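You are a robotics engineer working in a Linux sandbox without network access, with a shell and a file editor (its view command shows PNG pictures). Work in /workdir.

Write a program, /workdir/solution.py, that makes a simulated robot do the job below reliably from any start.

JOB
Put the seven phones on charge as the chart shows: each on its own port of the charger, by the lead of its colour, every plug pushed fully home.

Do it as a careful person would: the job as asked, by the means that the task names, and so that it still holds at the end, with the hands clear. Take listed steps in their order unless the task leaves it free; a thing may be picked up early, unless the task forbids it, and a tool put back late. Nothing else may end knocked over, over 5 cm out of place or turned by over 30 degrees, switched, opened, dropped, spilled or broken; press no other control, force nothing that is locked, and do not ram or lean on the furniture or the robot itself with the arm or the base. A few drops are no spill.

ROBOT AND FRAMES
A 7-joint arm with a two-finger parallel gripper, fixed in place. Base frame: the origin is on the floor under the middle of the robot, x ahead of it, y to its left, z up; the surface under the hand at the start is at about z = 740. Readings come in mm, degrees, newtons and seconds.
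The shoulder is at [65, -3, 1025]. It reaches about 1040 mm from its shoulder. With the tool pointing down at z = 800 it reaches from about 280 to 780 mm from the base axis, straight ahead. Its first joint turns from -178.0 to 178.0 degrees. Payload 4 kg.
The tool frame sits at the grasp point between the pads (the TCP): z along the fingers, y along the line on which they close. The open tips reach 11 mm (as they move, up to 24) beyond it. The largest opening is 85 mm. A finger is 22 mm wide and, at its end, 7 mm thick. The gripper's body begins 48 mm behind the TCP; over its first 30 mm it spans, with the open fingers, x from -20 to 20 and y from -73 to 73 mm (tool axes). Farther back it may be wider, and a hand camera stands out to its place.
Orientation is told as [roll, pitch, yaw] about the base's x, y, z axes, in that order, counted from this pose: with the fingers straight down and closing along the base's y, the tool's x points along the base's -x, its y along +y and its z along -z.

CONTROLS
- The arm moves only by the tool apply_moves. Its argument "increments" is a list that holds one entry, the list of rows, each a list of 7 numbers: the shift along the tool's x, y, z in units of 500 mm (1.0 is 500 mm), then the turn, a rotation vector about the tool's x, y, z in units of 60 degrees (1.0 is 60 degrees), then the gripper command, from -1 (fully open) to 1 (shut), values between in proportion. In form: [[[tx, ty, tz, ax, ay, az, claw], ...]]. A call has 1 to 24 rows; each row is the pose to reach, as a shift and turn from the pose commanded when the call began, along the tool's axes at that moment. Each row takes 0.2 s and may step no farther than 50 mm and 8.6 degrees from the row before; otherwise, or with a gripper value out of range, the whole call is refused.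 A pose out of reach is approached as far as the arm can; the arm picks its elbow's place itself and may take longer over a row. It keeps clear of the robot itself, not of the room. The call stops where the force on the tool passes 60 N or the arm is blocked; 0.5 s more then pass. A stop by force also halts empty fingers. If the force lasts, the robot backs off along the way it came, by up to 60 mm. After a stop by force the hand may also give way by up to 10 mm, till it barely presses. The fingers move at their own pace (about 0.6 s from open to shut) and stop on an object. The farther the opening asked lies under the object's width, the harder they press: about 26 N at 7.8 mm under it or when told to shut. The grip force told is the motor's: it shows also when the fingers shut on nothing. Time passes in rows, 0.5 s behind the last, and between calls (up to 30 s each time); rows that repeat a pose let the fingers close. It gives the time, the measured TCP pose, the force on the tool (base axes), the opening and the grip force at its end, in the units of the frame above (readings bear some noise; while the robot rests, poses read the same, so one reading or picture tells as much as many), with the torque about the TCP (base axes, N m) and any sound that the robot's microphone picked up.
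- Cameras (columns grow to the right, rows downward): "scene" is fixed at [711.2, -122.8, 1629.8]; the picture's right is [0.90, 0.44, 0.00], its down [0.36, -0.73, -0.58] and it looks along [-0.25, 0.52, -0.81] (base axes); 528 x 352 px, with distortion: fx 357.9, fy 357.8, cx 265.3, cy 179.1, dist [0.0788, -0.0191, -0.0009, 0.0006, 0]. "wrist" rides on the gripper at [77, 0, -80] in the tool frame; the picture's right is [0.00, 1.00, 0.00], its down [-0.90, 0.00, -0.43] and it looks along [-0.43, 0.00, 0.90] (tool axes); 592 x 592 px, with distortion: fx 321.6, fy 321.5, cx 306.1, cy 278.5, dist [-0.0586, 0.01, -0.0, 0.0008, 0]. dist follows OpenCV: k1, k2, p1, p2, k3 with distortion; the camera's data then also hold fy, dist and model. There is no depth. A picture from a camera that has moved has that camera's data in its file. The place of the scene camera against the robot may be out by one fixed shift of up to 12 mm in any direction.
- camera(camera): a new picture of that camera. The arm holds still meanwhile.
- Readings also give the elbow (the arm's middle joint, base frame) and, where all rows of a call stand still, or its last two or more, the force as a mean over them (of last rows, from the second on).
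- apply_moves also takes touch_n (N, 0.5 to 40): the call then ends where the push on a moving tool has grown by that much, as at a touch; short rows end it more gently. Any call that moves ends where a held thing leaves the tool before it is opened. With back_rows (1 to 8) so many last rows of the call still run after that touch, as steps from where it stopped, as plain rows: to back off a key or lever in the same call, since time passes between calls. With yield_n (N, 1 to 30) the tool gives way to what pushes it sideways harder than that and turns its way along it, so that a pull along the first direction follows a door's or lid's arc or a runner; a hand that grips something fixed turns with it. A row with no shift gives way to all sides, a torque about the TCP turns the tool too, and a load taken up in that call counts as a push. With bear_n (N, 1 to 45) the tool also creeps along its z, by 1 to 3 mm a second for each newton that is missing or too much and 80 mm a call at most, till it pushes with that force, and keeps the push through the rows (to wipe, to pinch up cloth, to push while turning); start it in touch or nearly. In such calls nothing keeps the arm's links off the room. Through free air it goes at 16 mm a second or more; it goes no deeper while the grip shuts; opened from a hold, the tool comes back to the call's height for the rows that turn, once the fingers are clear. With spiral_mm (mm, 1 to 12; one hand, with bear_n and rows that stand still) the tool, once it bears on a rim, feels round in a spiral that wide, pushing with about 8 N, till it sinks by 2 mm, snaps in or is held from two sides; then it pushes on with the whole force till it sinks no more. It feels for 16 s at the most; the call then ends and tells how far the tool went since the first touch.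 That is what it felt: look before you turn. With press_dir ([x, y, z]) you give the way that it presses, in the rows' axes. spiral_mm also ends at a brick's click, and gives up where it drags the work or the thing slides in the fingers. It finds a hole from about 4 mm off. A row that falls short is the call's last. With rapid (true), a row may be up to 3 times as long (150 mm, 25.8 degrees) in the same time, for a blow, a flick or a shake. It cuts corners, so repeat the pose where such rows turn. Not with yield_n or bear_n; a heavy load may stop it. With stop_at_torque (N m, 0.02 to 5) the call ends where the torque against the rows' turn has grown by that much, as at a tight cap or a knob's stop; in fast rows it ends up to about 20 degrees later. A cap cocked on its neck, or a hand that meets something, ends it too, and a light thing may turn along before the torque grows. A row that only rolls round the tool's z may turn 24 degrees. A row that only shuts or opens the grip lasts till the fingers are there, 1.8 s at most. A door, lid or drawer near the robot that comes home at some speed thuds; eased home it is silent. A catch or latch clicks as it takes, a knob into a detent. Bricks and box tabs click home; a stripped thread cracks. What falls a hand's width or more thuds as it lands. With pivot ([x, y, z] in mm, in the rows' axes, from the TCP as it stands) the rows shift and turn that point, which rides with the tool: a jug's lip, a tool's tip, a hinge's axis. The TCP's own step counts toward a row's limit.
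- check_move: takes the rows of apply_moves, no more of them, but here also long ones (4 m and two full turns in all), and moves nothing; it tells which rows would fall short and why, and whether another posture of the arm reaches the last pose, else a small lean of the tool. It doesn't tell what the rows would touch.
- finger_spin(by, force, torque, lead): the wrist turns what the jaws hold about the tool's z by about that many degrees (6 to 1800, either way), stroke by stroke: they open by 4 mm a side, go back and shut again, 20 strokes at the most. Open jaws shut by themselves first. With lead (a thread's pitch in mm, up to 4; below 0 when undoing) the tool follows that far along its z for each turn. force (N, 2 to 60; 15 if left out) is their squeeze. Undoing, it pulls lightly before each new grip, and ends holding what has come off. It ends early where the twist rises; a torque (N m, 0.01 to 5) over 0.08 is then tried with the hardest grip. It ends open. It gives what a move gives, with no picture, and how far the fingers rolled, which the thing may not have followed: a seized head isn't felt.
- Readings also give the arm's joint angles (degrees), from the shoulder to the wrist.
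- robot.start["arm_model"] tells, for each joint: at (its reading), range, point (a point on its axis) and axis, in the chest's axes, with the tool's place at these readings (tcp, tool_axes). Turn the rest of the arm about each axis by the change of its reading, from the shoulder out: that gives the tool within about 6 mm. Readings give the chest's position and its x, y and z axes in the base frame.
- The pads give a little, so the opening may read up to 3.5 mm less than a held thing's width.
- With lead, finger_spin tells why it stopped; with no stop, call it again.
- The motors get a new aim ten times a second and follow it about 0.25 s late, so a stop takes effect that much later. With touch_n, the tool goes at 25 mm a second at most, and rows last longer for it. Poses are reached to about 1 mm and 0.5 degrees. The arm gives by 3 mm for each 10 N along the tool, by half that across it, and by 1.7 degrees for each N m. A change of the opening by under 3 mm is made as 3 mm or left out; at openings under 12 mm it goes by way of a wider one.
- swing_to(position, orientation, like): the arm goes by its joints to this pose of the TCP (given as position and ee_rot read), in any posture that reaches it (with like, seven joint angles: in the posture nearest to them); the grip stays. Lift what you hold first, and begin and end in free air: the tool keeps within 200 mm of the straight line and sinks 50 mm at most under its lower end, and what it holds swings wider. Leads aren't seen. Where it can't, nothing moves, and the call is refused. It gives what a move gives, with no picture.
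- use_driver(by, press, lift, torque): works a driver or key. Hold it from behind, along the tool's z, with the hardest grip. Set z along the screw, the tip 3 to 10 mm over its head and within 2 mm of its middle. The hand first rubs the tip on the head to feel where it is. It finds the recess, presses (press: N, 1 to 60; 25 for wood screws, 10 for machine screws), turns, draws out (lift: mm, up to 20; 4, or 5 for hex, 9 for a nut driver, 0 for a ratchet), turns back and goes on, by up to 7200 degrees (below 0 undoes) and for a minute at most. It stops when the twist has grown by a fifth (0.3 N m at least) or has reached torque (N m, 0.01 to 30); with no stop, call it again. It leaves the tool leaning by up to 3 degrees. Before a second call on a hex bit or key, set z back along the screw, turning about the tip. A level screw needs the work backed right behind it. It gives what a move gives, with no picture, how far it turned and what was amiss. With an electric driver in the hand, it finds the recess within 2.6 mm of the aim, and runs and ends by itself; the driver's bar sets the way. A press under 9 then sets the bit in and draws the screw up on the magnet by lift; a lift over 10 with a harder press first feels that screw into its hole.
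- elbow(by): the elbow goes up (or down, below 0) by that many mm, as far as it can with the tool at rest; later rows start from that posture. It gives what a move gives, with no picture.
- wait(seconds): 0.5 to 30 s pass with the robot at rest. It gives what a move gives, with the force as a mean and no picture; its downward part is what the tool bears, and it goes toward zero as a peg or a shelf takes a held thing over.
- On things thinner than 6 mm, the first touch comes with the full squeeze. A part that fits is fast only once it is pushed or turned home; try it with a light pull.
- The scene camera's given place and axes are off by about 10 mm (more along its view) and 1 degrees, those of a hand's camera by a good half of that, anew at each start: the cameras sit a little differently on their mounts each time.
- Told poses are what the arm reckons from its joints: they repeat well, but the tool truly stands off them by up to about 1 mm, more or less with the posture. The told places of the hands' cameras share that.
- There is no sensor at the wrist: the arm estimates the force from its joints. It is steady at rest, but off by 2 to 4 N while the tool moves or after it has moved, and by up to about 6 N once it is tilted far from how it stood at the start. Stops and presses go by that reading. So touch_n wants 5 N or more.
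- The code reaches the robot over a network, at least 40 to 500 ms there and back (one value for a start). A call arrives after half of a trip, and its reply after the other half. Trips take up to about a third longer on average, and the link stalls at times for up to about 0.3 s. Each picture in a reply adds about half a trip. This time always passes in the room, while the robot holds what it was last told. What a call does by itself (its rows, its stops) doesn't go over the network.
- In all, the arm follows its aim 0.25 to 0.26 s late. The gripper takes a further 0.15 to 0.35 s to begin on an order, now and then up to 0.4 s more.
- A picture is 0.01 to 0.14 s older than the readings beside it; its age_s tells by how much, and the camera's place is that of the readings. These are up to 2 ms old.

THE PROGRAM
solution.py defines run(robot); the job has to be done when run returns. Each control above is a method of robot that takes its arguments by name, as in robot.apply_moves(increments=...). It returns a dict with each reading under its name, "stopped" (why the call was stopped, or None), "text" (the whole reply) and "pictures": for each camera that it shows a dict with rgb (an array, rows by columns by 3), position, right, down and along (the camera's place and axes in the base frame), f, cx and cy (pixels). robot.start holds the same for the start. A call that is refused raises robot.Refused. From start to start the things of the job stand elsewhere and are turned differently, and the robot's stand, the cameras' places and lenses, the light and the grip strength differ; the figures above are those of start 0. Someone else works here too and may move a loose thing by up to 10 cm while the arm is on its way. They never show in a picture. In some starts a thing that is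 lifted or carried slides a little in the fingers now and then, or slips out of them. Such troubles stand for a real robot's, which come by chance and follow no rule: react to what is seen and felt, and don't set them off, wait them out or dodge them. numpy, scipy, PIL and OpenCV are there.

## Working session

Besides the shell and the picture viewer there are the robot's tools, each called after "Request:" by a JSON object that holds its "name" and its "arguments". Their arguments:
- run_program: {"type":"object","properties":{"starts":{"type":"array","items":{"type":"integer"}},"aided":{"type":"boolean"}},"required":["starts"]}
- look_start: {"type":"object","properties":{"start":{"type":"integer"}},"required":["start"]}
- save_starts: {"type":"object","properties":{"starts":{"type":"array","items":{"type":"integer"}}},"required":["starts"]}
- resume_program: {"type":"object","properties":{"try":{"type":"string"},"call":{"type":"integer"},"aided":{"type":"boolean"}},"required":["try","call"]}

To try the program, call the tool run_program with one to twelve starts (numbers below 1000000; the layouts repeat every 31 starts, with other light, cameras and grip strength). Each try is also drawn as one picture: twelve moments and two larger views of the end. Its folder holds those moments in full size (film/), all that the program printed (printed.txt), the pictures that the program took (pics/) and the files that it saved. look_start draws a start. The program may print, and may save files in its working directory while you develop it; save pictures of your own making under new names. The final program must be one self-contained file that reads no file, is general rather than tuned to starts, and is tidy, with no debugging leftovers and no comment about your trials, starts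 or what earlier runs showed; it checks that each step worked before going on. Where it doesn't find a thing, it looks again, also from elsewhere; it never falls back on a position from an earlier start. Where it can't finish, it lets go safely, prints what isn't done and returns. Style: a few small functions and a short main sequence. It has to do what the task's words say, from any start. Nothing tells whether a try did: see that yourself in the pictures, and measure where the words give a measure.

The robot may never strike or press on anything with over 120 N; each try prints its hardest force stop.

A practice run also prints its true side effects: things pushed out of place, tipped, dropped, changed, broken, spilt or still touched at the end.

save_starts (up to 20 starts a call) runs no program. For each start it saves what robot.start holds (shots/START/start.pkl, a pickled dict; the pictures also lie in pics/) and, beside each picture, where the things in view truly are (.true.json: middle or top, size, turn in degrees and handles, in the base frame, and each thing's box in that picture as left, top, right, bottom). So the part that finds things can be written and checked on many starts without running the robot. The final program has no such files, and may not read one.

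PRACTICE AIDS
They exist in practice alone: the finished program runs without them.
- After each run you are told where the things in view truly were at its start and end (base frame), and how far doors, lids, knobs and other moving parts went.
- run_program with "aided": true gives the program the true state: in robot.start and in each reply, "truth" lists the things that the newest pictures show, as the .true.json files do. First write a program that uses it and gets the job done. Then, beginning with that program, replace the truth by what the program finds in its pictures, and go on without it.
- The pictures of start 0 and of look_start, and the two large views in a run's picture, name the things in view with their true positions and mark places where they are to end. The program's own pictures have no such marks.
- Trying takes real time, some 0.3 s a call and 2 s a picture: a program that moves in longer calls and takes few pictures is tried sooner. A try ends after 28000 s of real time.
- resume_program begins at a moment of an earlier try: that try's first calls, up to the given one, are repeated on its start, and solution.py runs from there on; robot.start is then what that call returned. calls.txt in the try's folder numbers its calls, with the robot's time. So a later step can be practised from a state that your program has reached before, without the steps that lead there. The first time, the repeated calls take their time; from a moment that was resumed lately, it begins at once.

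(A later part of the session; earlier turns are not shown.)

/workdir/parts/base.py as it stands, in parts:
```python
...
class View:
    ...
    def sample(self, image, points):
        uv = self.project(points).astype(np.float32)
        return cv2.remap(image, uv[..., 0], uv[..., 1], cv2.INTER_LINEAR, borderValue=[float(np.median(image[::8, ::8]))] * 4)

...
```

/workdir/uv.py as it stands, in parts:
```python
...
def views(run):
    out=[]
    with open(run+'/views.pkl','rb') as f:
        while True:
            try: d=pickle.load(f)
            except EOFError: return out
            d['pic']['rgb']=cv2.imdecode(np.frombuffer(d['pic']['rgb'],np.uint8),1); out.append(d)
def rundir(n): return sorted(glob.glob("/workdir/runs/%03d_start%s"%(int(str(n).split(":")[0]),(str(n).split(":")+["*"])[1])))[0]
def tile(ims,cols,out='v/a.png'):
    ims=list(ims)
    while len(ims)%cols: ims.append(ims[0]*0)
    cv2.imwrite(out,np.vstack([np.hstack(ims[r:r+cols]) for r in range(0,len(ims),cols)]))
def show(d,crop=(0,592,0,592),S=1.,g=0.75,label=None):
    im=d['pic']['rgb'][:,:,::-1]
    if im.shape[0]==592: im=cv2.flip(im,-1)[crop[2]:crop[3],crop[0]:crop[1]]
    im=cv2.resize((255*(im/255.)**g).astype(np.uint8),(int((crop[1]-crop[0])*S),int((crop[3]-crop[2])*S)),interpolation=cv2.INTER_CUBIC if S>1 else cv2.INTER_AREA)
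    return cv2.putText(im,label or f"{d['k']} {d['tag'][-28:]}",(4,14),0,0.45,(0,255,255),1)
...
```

```bash
cd /workdir; cat runs/011_start0/log.txt; cut -c1-200 runs/011_start5/log.txt | sed 's/array//g; s/np.float32//g; s/np.float64//g' | head -120
```

```text
coarse [534. 388.  47.] [423.  523.   38.5] 0.681489876202197
station [452.8 557.9  31.8] 0.023231456290665024 [-1.92  1.9  -1.78  0.31 -0.55 -0.67] 284
coarse [534. 388.  47.] [462.  438.   32.5] 0.7503176669643669
station [420.9  398.8   33.85] 0.012646412934046444 [-1.9   1.91 -1.75  0.31 -0.52 -0.7 ] 251
coarse [534. 388.  47.] [ 717. -183.  -50.] 0.5826359658390716
coarse [534. 388.  47.] [505.  871.  -28.5] 0.627131232397546
coarse [534. 388.  47.] [ 680.  -483.    38.5] 0.5603039370832237
coarse [454.  529.   43.5] [457. 517.  44.] 0.7398510212663927
station [462.5  519.9   44.85] 0.677372958875874 [ 4.12 -1.66 -3.94  0.31 -0.06 -0.04] 278
blue small [('wide', ([-92.65, -10.65]), 7, (1.21), (0.25)), ('small', ([-97.71,  33.29]), 7, (1.14), (-0.37))] [55.  0.  0.]
 down True [-0.18 -0.2  -0.47] [1.1, -0.9, 2.4]
 shut [-0.08 -0.2  -0.67] 13.5 30.7
  before [-20.01  -0.28   0.8 ] [ 0.35 -0.35  0.6 ] 13.5  
  lined [-9.78  0.27  0.01] [-0.28 -1.41  0.1 ] 13.5  
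  tried [-4.9  -0.21 -0.59] [-5.44 -2.35  1.1 ] 13.5  
  pushed [ 1.89  0.94 -0.69] [-3.74 -1.49  1.7 ] 13.5 snap stopped in row 10: the force on the tool changed by as much as was asked; the commanded pose now lies on the row's line, as far along as the 
  eased [ 1.89  0.94 -0.69] [-3.6  -1.49  1.9 ] 13.5  
blue wide [('wide', ([-84.64,  -6.71]), -45, (1.05), (0.01))] [52.  0.  0.]
blue wide [('wide', ([-84.82,  -6.82]), -44, (1.2), (0.4))] [0. 0. 0.]
 down True [-0.12  0.09 -0.36] [-0.5, -0.1, 1.5]
 shut [-0.12  0.19 -0.36] 16.4 30.7
  before [-21.99  -0.27   1.2 ] [ 0.07 -1.34  1.1 ] 16.4  
  lined [-11.95   0.09   0.77] [ 0.43 -2.26  0.9 ] 16.4  
  tried [-6.58 -0.17  0.17] [-4.66 -2.56  0.9 ] 16.4  
  pushed [1.69 0.63 0.37] [-4.3  -3.62  1.3 ] 16.4 snap stopped in row 12: the force on the tool changed by as much as was asked; the commanded pose now lies on the row's line, as far along as the too
  eased [1.69 0.63 0.37] [-4.16 -3.62  1.  ] 16.4  
orange small [('small', ([-111.29, -114.64]), 8, (1.25), (-0.46)), ('wide', ([-117.82,  -71.18]), 8, (1.25), (0.35))] [54.  0.  0.]
 down True [-0.16 -0.27 -0.15] [2.7, 1.4, 0.6]
 shut [-0.16 -0.27 -0.15] 13.5 30.4
  before [-19.65   0.05   1.2 ] [-0.49 -0.5   0.6 ] 13.5  
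  lined [-10.24   0.05   0.5 ] [-0.21 -1.77  0.3 ] 13.5  
  tried [-3.88  0.06 -0.9 ] [-4.45 -3.05  0.9 ] 13.5  
  pushed [ 2.77  0.08 -0.4 ] [-1.06 -1.91  0.1 ] 13.5 snap stopped in row 10: the force on the tool changed by as much as was asked; the commanded pose now lies on the row's line, as far along as the 
  eased [ 2.84  0.15 -0.3 ] [-3.95 -2.13  2.8 ] 13.5  
orange wide [('wide', ([-104.35,  -56.  ]), 24, (1.21), (0.37))] [54.  0.  0.]
orange wide [('wide', ([-104.29,  -56.  ]), 23, (1.22), (0.37)), ('small', ([ -40.39, -165.94]), -162, (0.52), (-0.05))] [69.  0.  0.]
 down True [-0.   -0.35  0.48] [2.2, 0.5, -0.7]
 shut [ 0.1  -0.35  0.48] 16.4 30.9
  before [-21.39  -0.32   1.  ] [2.47 0.36 0.4 ] 16.4  
  lined [-11.53   0.15   0.06] [ 1.63 -0.91  1.6 ] 16.4  
  tried [-6.51  0.23 -0.34] [-4.95 -0.72  1.3 ] 16.4  
  pushed [1.41 0.4  0.06] [-5.23 -0.44  3.9 ] 16.4 snap stopped in row 12: the force on the tool changed by as much as was asked; the commanded pose now lies on the row's line, as far along as the too
  eased [1.41 0.4  0.06] [-5.23 -0.44  3.9 ] 16.4  
yellow round [('wide', ([-100.88,   94.82]), 16, (1.2), (0.34)), ('round', ([-112.17,  137.46]), 14, (0.73), (-0.14))] [ 62. -10.   0.]
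 down True [0.54 0.39 0.34] [2.0, -1.3, 0.1]
 shut [-0.16  0.99  0.44] 11.2 31.2
  before [-25.08  -0.28   1.4 ] [ 0.07 -0.49  1.6 ] 11.2  
  lined [-15.62   0.08   0.96] [0.85 0.43 0.4 ] 11.2  
  tried [-9.75 -0.12 -0.64] [-3.67 -2.13  0.3 ] 11.2  
  pushed [ 0.79 -0.3  -0.54] [-1.48 -3.61  2.3 ] 11.2 snap stopped in row 12: the force on the tool changed by as much as was asked; the commanded pose now lies on the row's line, as far along as the 
  eased [ 0.86 -0.23 -0.44] [-2.68 -4.11  1.6 ] 11.2  
yellow wide [('wide', ([-88.53,  96.82]), -46, (1.15), (0.31))] [61.  0.  0.]
yellow wide [('wide', ([-88.82,  96.18]), -44, (1.2), (0.36)), ('round', ([-68.32, 248.64]), 164, (0.5), (-0.11))] [-1.  0.  0.]
 down True [-0.02 -0.73 -0.72] [1.7, 0.1, -0.9]
 shut [-0.02 -0.53 -0.32] 16.9 30.8
  before [-21.58   0.86   1.3 ] [-0.7  -2.41  1.1 ] 16.4  
  lined [-12.22  -0.23   0.54] [-0.14 -1.84  0.2 ] 16.4  
  tried [-6.77  0.56 -0.16] [-6.64 -3.41  1.7 ] 16.4  
  pushed [1.14 1.14 0.34] [-6.   -3.34  1.9 ] 16.4 snap stopped in row 12: the force on the tool changed by as much as was asked; the commanded pose now lies on the row's line, as far along as the too
  eased [1.14 1.14 0.34] [-6.29 -3.06  2.  ] 16.4  
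green round [('round', ([ -76.36, -197.29]), -17, (0.91), (-0.2)), ('round', ([ -64.18, -157.36]), -19, (0.85), (-0.01))] [28.  0.  0.]
 down True [ 0.5   0.02 -1.04] [3.0, 0.1, 6.2]
 shut [-0.2   1.12 -1.14] 16.4 31.2
green wide [('round', ([ -76.42, -196.65]), -18, (1.1), (-0.4)), ('wide', ([ -64.  , -157.35]), -22, (1.09), (0.19))] [25.  0.  0.]
 down True [-0.56  0.14 -0.1 ] [1.7, -0.7, -1.1]
 shut [ 0.44  0.24 -0.1 ] 10.9 30.8
  before [-24.91   0.04   1.2 ] [-1.63  0.07 -0.3 ] 10.9  
  lined [-15.42  -0.97   0.69] [-0.78 -0.78  1.  ] 10.9  
  tried [-9.41 -0.18 -0.11] [-4.95  0.55  0.5 ] 10.9  
  pushed [ 1.83 -0.22 -1.41] [-3.81 -1.42  1.1 ] 10.9 snap stopped in row 13: the force on the tool changed by as much as was asked; the commanded pose now lies on the row's line, as far along as the 
  eased [ 1.9  -0.29 -1.41] [-5.23 -1.85  1.6 ] 10.9  
red small [('wide', ([-131.,  211.]), 21, (1.23), (0.21)), ('small', ([-145.65,  253.  ]), 21, (1.17), (-0.38))] [ 66. -10.   0.]
 down True [-0.23  0.23 -0.19] [0.9, -0.9, 1.1]
 shut [-0.03  0.13 -0.09] 13.5 30.9
  before [-20.02   0.08   1.9 ] [ 1.49 -1.34  0.8 ] 13.5  
  lined [-10.07   0.38   0.8 ] [ 0.85 -1.98  0.2 ] 13.5  
  tried [-5.19  1.03 -0.8 ] [-3.53 -0.86  0.1 ] 13.5  
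  pushed [ 0.82  1.26 -0.8 ] [-2.33 -1.77 -0.7 ] 13.5 snap stopped in row 10: the force on the tool changed by as much as was asked; the commanded pose now lies on the row's line, as far along as the 
  eased [ 0.82  0.83 -0.4 ] [-3.81 -3.12 -1.4 ] 13.5  
red wide [('wide', ([-110.98,  202.59]), -51, (0.92), (0.09))] [65.  0.  0.]
red wide [('wide', ([-111.41,  202.77]), -48, (0.98), (0.12)), ('wide', ([ -3.62, 313.3 ]), -175, (0.6), (0.06))] [-6.  0.  0.]
 down False [1.02 1.24 3.86] [2.0, -0.5, 3.6]
 shut [0.02 1.54 5.16] 2.1 30.4
black small [('small', ([ -74.77, -318.65]), -18, (1.24), (-0.47)), ('wide', ([ -61.24, -276.47]), -19, (1.19), (0.35)), ('small', ([ -32.02, -38
 down True [0.52 0.46 0.14] [2.0, -1.0, -0.6]
 shut [0.52 0.46 0.04] 13.5 30.8
  before [-20.36  -0.06  -0.7 ] [-0.78 -0.78  1.6 ] 13.5  
  lined [-9.84 -0.19  0.21] [-0.21 -1.49  0.3 ] 13.5  
  tried [-4.11  0.03 -0.39] [-4.95 -1.43  0.1 ] 13.5  
  pushed [ 2.18 -0.59 -0.29] [-4.1  -1.42  3.4 ] 13.5 snap stopped in row 10: the force on the tool changed by as much as was asked; the commanded pose now lies on the row's line, as far along as the 
  eased [ 2.18 -0.59 -0.29] [-5.37 -1.15  4.  ] 13.5  
black wide [('wide', ([ -60.65, -277.12]), -18, (1.2), (0.34)), ('small', ([ -18.48, -344.14]), 161, (0.64), (-0.04)), ('small', ([-114.05, -149.
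 down True [0.06 0.44 0.79] [0.3, -0.8, 0.8]
 shut [0.06 0.54 0.79] 16.4 30.7
  before [-22.11  -0.16   0.9 ] [ 0.71 -0.56  0.4 ] 16.4  
  lined [-11.69   0.02   0.13] [-0.28 -0.71  0.4 ] 16.4  
  tried [-6.59 -0.25 -0.37] [-5.16 -1.22  0.  ] 16.4  
  pushed [1.89 0.06 0.23] [-2.75 -1.35  2.3 ] 16.4 snap stopped in row 12: the force on the tool changed by as much as was asked; the commanded pose now lies on the row's line, as far along as the too
  eased [1.89 0.06 0.23] [-4.73 -1.64  2.7 ] 16.4  
white small [('small', ([-57.  , 341.35]), -5, (1.15), (-0.11)), ('small', ([-52.35, 385.65]), -6, (1.12), (-0.32))] [ 37. -20.   0.]
 down True [ 0.43 -0.37  0.58] [-0.1, -1.5, 1.0]
 shut [ 0.33 -0.37  0.58] 13.5 30.8
  before [-18.95   0.3    0.7 ] [-0.92 -0.64  3.  ] 13.5  
  lined [-9.49 -0.46  1.63] [ 0.22 -2.62  0.3 ] 13.5  
  tried [-6.59  0.75  0.93] [-9.11 -5.47  3.1 ] 13.5  
  pushed [ 0.76  2.04 -0.97] [-3.04 -1.92  0.8 ] 13.5 snap stopped in row 11: the force on the tool changed by as much as was asked; the commanded pose now lies on the row's line, as far along as the 
  eased [ 0.83  2.11 -0.97] [-3.67 -2.41  1.5 ] 13.5  
skip white wide
```

```bash
cd /workdir; python uv.py 11:5 "range(9,33)" "crop=(130,430,100,400),S=1.05,cols=6"; grep -n PIC runs/011_start5/moves.txt | head -40 | tr '\n' ' '
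```

```text
2:2 PIC 0 find_station 5:4 PIC 1 find_station/look_at 7:6 PIC 2 find_station/look_at 9:8 PIC 3 find_station/look_at 11:10 PIC 4 find_station/look_at 13:12 PIC 5 find_station/look_down/look_at 15:14 PIC 6 find_station/look_down/look_at 17:16 PIC 7 find_station/look_down/look_at 19:18 PIC 8 find_station/look_down/look_at 22:20 PIC 9 hover 33:27 PIC 10 insert 46:36 PIC 11 insert 48:38 PIC 12 hover 51:40 PIC 13 hover 62:47 PIC 14 insert 76:57 PIC 15 insert 78:59 PIC 16 hover 90:67 PIC 17 insert 104:77 PIC 18 insert 106:79 PIC 19 hover 109:81 PIC 20 hover 122:90 PIC 21 insert 136:100 PIC 22 insert 138:102 PIC 23 hover 151:111 PIC 24 insert 166:122 PIC 25 insert 168:124 PIC 26 hover 171:126 PIC 27 hover 184:135 PIC 28 insert 198:145 PIC 29 insert 200:147 PIC 30 hover 214:158 PIC 31 hover 227:167 PIC 32 insert 242:178 PIC 33 insert 244:180 PIC 34 hover 255:187 PIC 35 insert 270:198 PIC 36 insert 272:200 PIC 37 hover 275:202 PIC 38 hover 291:215 PIC 39 hover 
```

View /workdir/v/a.png

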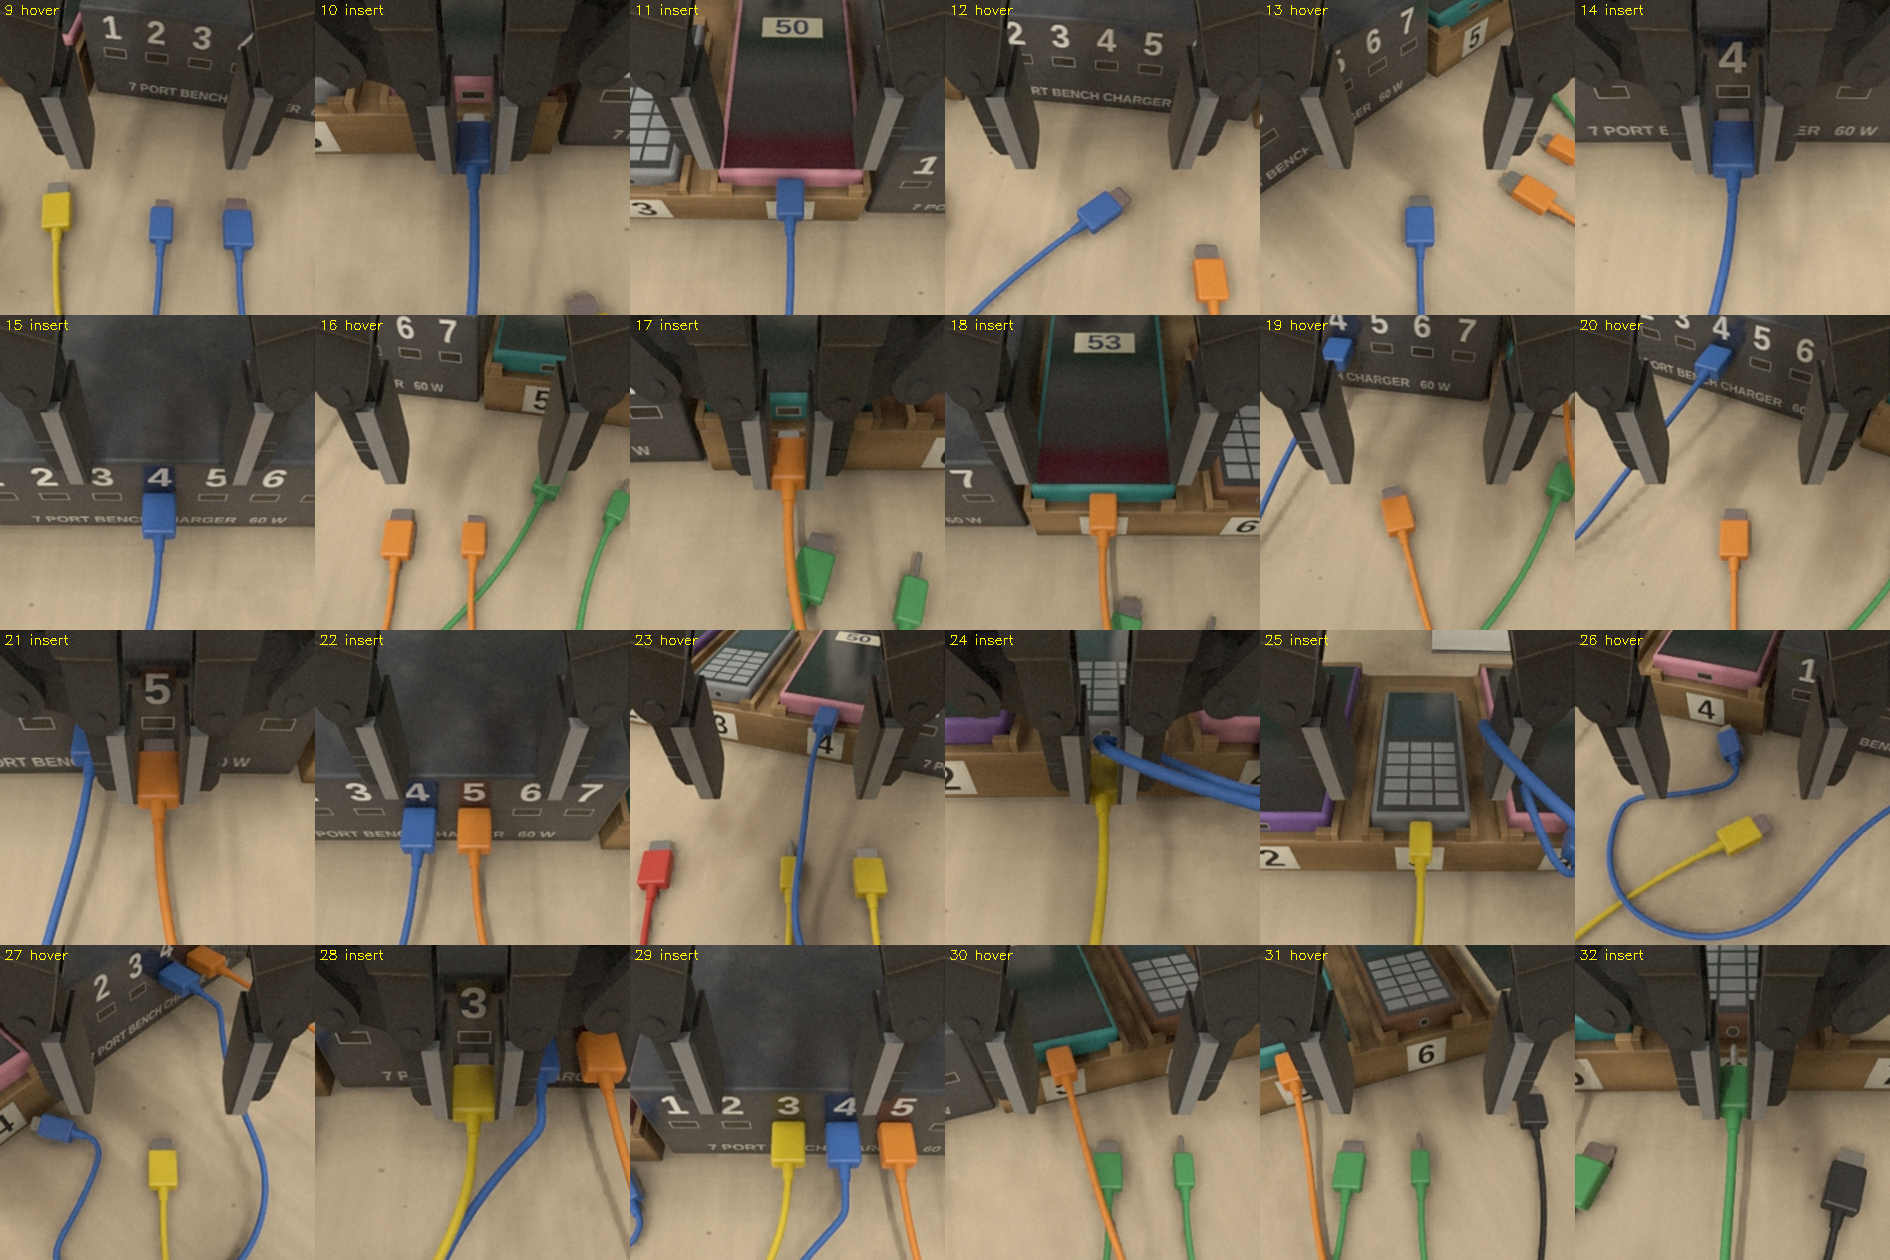

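```bash
cd /workdir; grep -v '^  [blte]' runs/011_start10/log.txt | sed 's/array//g; s/np.float32//g; s/np.float64//g' | cut -c1-130 | grep -v -e '^ down True' | tail -28; python - <<'EOF'
from uv import *
A=views(rundir('11:10')); B=views(rundir('11:5')); print(len(A),len(B))
tile([show(d,S=.53) for d in A[-12:]]+[show(d,S=.53) for d in B[36:39]+B[-3:]],6)
EOF
```

```text
yellow wide [('wide', ([-111.75,  134.75]), -50, (1.24), (0.39)), ('round', ([-169.  ,  288.25]), -164, (0.5), (-0.07))] [-9.  0. 
yellow wide [('wide', ([-111.75,  134.5 ]), -50, (1.19), (0.35)), ('round', ([-127.5,  278. ]), 154, (0.67), (-0.2)), ('round', ([
 shut [-0.14 -0.38 -0.26] 16.5 26.1
  pushed [ 1.91  0.38 -0.92] [-3.1 -1.9  0.8] 16.5 snap stopped in row 13: the force on the tool changed by as much as was asked; 
green round [('round', ([ -58.25, -232.  ]), 22, (1.12), (-0.43)), ('wide', ([ -69.25, -188.75]), 17, (1.05), (0.15)), ('round', (
 shut [-0.53  0.05 -0.13] 10.8 26.7
  pushed [ 3.91  0.42 -2.03] [-2.8  0.5 -0.3] 10.8 snap stopped in row 15: the force on the tool changed by as much as was asked; 
green wide [('wide', ([ -66.5 , -185.25]), 3, (1.23), (0.34)), ('round', ([ -49.  , -236.75]), 2, (0.55), (-0.08))] [-342.    0.  
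 shut [-0.37  0.43 -0.13] 16.5 27.2
  pushed [ 2.96 -0.19 -1.05] [-2.4 -0.1 -1.6] 16.5 snap stopped in row 13: the force on the tool changed by as much as was asked; 
red small [('wide', ([-133.5 ,  244.75]), -9, (1.27), (0.25)), ('small', ([-125.75,  288.5 ]), -9, (1.25), (-0.45))] [ -9. -10.   
 shut [-1.06  0.16  0.51] 13.5 26.3
  pushed [ 3.84  0.39 -1.  ] [-1.6 -1.4  1.4] 13.5 snap stopped in row 12: the force on the tool changed by as much as was asked; 
red wide [('wide', ([-117.75,  229.5 ]), -55, (1.26), (0.27)), ('small', ([-147.75,  382.  ]), 179, (0.5), (-0.03))] [-8.  0.  0.]
red wide [('wide', ([-118. ,  229.5]), -55, (1.28), (0.43)), ('wide', ([ -8.  , 307.25]), -176, (0.61), (0.05)), ('small', ([-124.
 shut [-0.01  0.08 -0.42] 16.5 26.7
  pushed [ 2.32  0.48 -1.02] [-3.4 -3.8 -0.2] 16.5 snap stopped in row 13: the force on the tool changed by as much as was asked; 
black small [('wide', ([ -57., -294.]), -38, (1.28), (0.21)), ('small', ([ -81. , -334.5]), -33, (1.22), (-0.38)), ('wide', ([  -3
 shut [ 0.22 -1.1   0.1 ] 13.5 26.6
  pushed [ 2.49  0.34 -0.92] [-29.2   3.1   5.2] 13.5 snap 
black wide [('wide', ([ -53.25, -293.25]), -50, (1.09), (0.39)), ('wide', ([  -3.5 , -316.75]), 155, (0.62), (0.1))] [-29.   0.   
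black wide [('wide', ([ -53.25, -293.5 ]), -52, (1.14), (0.37)), ('small', ([ -18.25, -332.5 ]), 178, (0.63), (-0.0)), ('small', (
 shut [0.25 0.01 1.3 ] 16.5 26.8
  pushed [-0.83 -0.37  0.13] [ 7.   1.7 -4.4] 16.5  stopped in row 11: the force on the tool changed by as much as was asked; the 
white small [('wide', ([-96.5, 340. ]), -11, (1.24), (0.3)), ('small', ([-87.75, 382.75]), -11, (0.84), (-0.06))] [-11. -20.   0.]
 shut [-0.11 -0.36  0.06] 16.5 26.6
  pushed [ 2.01  0.38 -0.88] [-2.9 -1.1  2.3] 16.5 snap stopped in row 13: the force on the tool changed by as much as was asked; 
skip white wide
75 51
```

View /workdir/v/a.png

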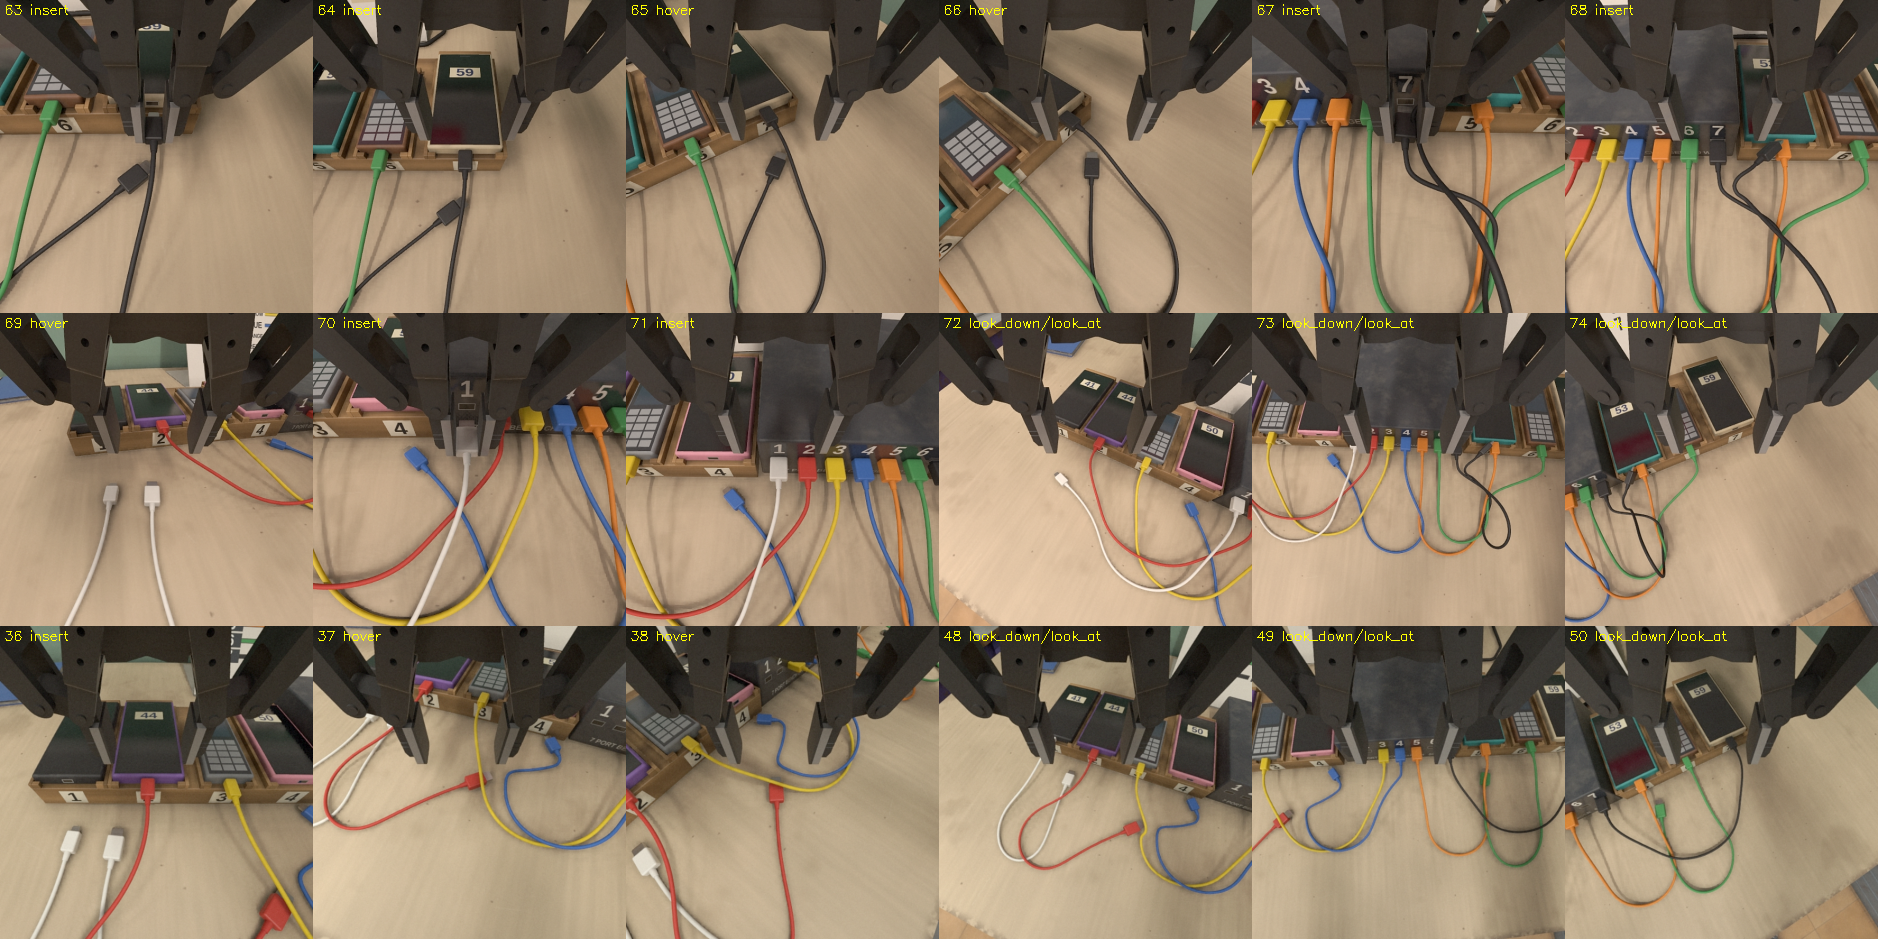

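```bash
cd /workdir && ls && cat build.sh && cat parts/base.py
```

```text
ba.py
build.sh
cal0.pkl
cal0.py
coarse.py
geo.py
mont.py
mot.py
parts
pics
runs
sheet.py
shots
solution.py
start0
t1.py
t2.py
t3.py
t4.py
t5.py
t6.py
t7.py
t8.py
t9.py
uv.py
v
cat parts/base.py parts/calib.py parts/plugs.py parts/job.py parts/dev.py > solution.py && python -c "import solution"
import itertools
from collections import namedtuple

import cv2
import numpy as np
from scipy.spatial.transform import Rotation

TABLE = 740.0
BAY_Y = [391, 309, 227, 145, -145, -227, -309]
PORT_Y = [81, 54, 27, 0, -27, -54, -81]
PORT_Z = 38.0
COLOURS = ["white", "red", "yellow", "blue", "orange", "green", "black"]
PHONE_KIND = dict(zip(COLOURS, ["small", "small", "round", "small", "small", "round", "small"]))
KINDS = {"wide": (22, 16, 10), "small": (20, 14, 8), "round": (21, 11, 14)}
TINTS = {"red": (0.64, -0.35, -0.29), "orange": (0.48, -0.02, -0.46), "yellow": (0.3, 0.3, -0.6),
         "green": (-0.41, 0.41, 0.0), "blue": (-0.58, -0.19, 0.77)}
SHOULDER = np.array([60.0, 0.0, 1025.0])
DOWN = np.diag([-1.0, 1.0, -1.0])
CAMERA_AT = np.array([76.6, 0.0, -80.4])
CAMERA_AXES = Rotation.from_euler("xyz", [-25.5, 0, 90], degrees=True).as_matrix()
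UP = np.array([0.0, 0.0, 1.0])
FINGER_TIP = 24.0

Plug = namedtuple("Plug", "colour kind at yaw score wideness")
Grip = namedtuple("Grip", "at angles side")


def turn(yaw, pitch=0.0, roll=0.0):
    return Rotation.from_euler("ZYX", [yaw, pitch, roll], degrees=True).as_matrix()


def wrap(angle):
    return (angle + 180) % 360 - 180


def bearing(point):
    return np.degrees(np.arctan2(point[1] - SHOULDER[1], point[0] - SHOULDER[0]))


def lattice(centre, span, step):
    axes = [c + np.arange(-a, a + 1e-6, b) for c, a, b in zip(centre, span, step)]
    return np.stack(np.meshgrid(*axes), -1).reshape(-1, len(axes))


class View:
    """A picture with the place and lens of its camera."""

    def __init__(self, picture, mount=np.zeros(6)):
        self.rgb = picture["rgb"]
        self.lens = np.array([[picture["f"], 0, picture["cx"]], [0, picture["fy"], picture["cy"]], [0, 0, 1]])
        self.dist = np.array(picture["dist"], float)
        self.hand_axes = np.array([picture[k] for k in ("right", "down", "along")], float).T @ CAMERA_AXES.T
        self.hand = picture["position"] - self.hand_axes @ CAMERA_AT
        self.remount(mount)

    def remount(self, mount):
        axes = self.hand_axes @ Rotation.from_rotvec(mount[3:], degrees=True).as_matrix()
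        self.at, self.axes = self.hand + self.hand_axes @ mount[:3] + axes @ CAMERA_AT, axes @ CAMERA_AXES

    def project(self, points):
        c = (points - self.at) @ self.axes
        xy = np.clip(c[..., :2] / np.maximum(c[..., 2:], 1), -1.6, 1.6)
        x, y, r = xy[..., 0], xy[..., 1], (xy ** 2).sum(-1)
        k1, k2, p1, p2, _ = self.dist
        g = 1 + k1 * r + k2 * r * r
        xy = np.stack([x * g + 2 * p1 * x * y + p2 * (r + 2 * x * x), y * g + 2 * p2 * x * y + p1 * (r + 2 * y * y)], -1)
        return xy * np.diag(self.lens)[:2] + self.lens[:2, 2]

    def rays(self, pixels):
        flat = cv2.undistortPoints(np.asarray(pixels, float).reshape(-1, 1, 2), self.lens, self.dist)[:, 0]
        rays = np.c_[flat, np.ones(len(flat))]
        return rays / np.linalg.norm(rays, axis=1, keepdims=True)

    def sample(self, image, points):
        uv = self.project(points).astype(np.float32)
        return cv2.remap(image, uv[..., 0], uv[..., 1], cv2.INTER_LINEAR, borderValue=[float(np.median(image[::8, ::8]))] * 4)

    def shade(self, blur):
        return cv2.GaussianBlur(np.log(self.rgb.astype(np.float32).mean(2) + 10), (0, 0), blur)


class Arm:
    """Straight moves in the base frame. Yaw is not wrapped, so it also tells the winding of the last joint."""

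    def __init__(self, robot):
        self.robot, self.reply, self.opening, self.mount = robot, robot.start, 85.0, np.zeros(6)
        self.bias = np.zeros(3)
        self.angles = np.array([robot.start["joint angles"][6] - 180 + bearing(robot.start["position"]), 0, 0])
        self.sync()

    def measured(self):
        return self.reply["position"] + self.bias

    def side(self):
        return 1 if self.angles[0] > bearing(self.at) - 180 else -1

    def sync(self):
        roll, pitch, yaw = self.reply["ee_rot"]
        self.at = self.measured()
        self.angles = np.array([self.angles[0] + wrap(yaw - self.angles[0]), pitch, roll])

    def rows(self, poses):
        axes, claw = turn(*self.angles) @ DOWN, float(np.clip(1 - self.opening / 42.5, -1, 1))
        return [[*(axes.T @ (at - self.at) / 500),
                 *(Rotation.from_matrix(axes.T @ turn(*angles) @ DOWN).as_rotvec(degrees=True) / 60), claw]
                for at, angles in poses]

    def move(self, at=None, angles=None, opening=None, step=45.0, hold=0, **options):
        """Returns whether the move ran to its end."""
        at = self.at if at is None else np.asarray(at, float)
        angles = self.angles if angles is None else np.asarray(angles, float)
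        self.opening = self.opening if opening is None else opening
        count = int(max(np.linalg.norm(at - self.at) / step, np.linalg.norm(angles - self.angles) / 7.5)) + 1
        poses = list(zip(np.linspace(self.at, at, count + 1), np.linspace(self.angles, angles, count + 1)))[1:]
        poses += poses[-1:] * hold
        while poses:
            part, poses = poses[:22], poses[22:]
            self.reply = self.robot.apply_moves(increments=[self.rows(part)], **options)
            if self.reply["stopped"] or "out of reach" in self.reply["text"]:
                self.sync()
                return False
            self.at, self.angles = part[-1]
        return True

    def look(self):
        """Takes a picture; from then on the arm counts its position as the picture does."""
        view = View(self.robot.camera(camera="wrist")["pictures"]["wrist"], self.mount)
        change = view.hand - self.measured()
        self.at, self.bias = self.at + change, self.bias + change
        return view

    def look_at(self, target, distance, angles):
        axes = turn(*angles) @ DOWN
        self.move(target - axes @ (CAMERA_AT + distance * CAMERA_AXES[:, 2]), angles, hold=1)
        return self.look()


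def place(poses, points):
    """Station points as base points, for each pose (x, y, yaw)."""
    poses = np.atleast_2d(poses)
    c, s = np.cos(np.radians(poses[:, 2:3])), np.sin(np.radians(poses[:, 2:3]))
    x, y, z = np.asarray(points, float).T[:3]
    return np.stack([poses[:, :1] + c * x - s * y, poses[:, 1:2] + s * x + c * y, TABLE + z + 0 * c], -1)


def likeness(values, pattern):
    values, pattern = values - values.mean(-1, keepdims=True), pattern - pattern.mean()
    return values @ pattern / np.sqrt((values ** 2).sum(-1) + 1e-3 * len(pattern)) / np.linalg.norm(pattern)


def spot_station(view, poses):
    """The pose at which the dark charger and phones stand out best from the table, and its score."""
    marks = [(x, y, 68, -1) for x in (12, 70, 120, 190) for y in (-88, -40, 0, 40, 88)]
    marks += [(x, y + d, 47, -1) for y in np.delete(BAY_Y, [2, 5]) for x in (15, 40, 125) for d in (-24, 24)]
    marks += [(x, y, 0, 1) for x in (-15, -45) for y in range(-380, 461, 40)]
    marks += [(x, y, 0, 1) for x in (20, 70, 120) for y in (-390, -420, 470, 500)]
    marks = np.array(marks + [(220, y, 0, 1) for y in (-320, -280, 300, 350, 400)], float)
    for blur in (2, 1):
        shade = view.shade(blur)
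        scores = np.concatenate([likeness(view.sample(shade, place(part, marks)), marks[:, 3])
                                 for part in np.array_split(poses, len(poses) // 5000 + 1)])
        best = poses[scores.argmax()]
        poses = lattice(best, (24, 24, 5), (3, 3, 0.5))
    return best, scores.max()
```

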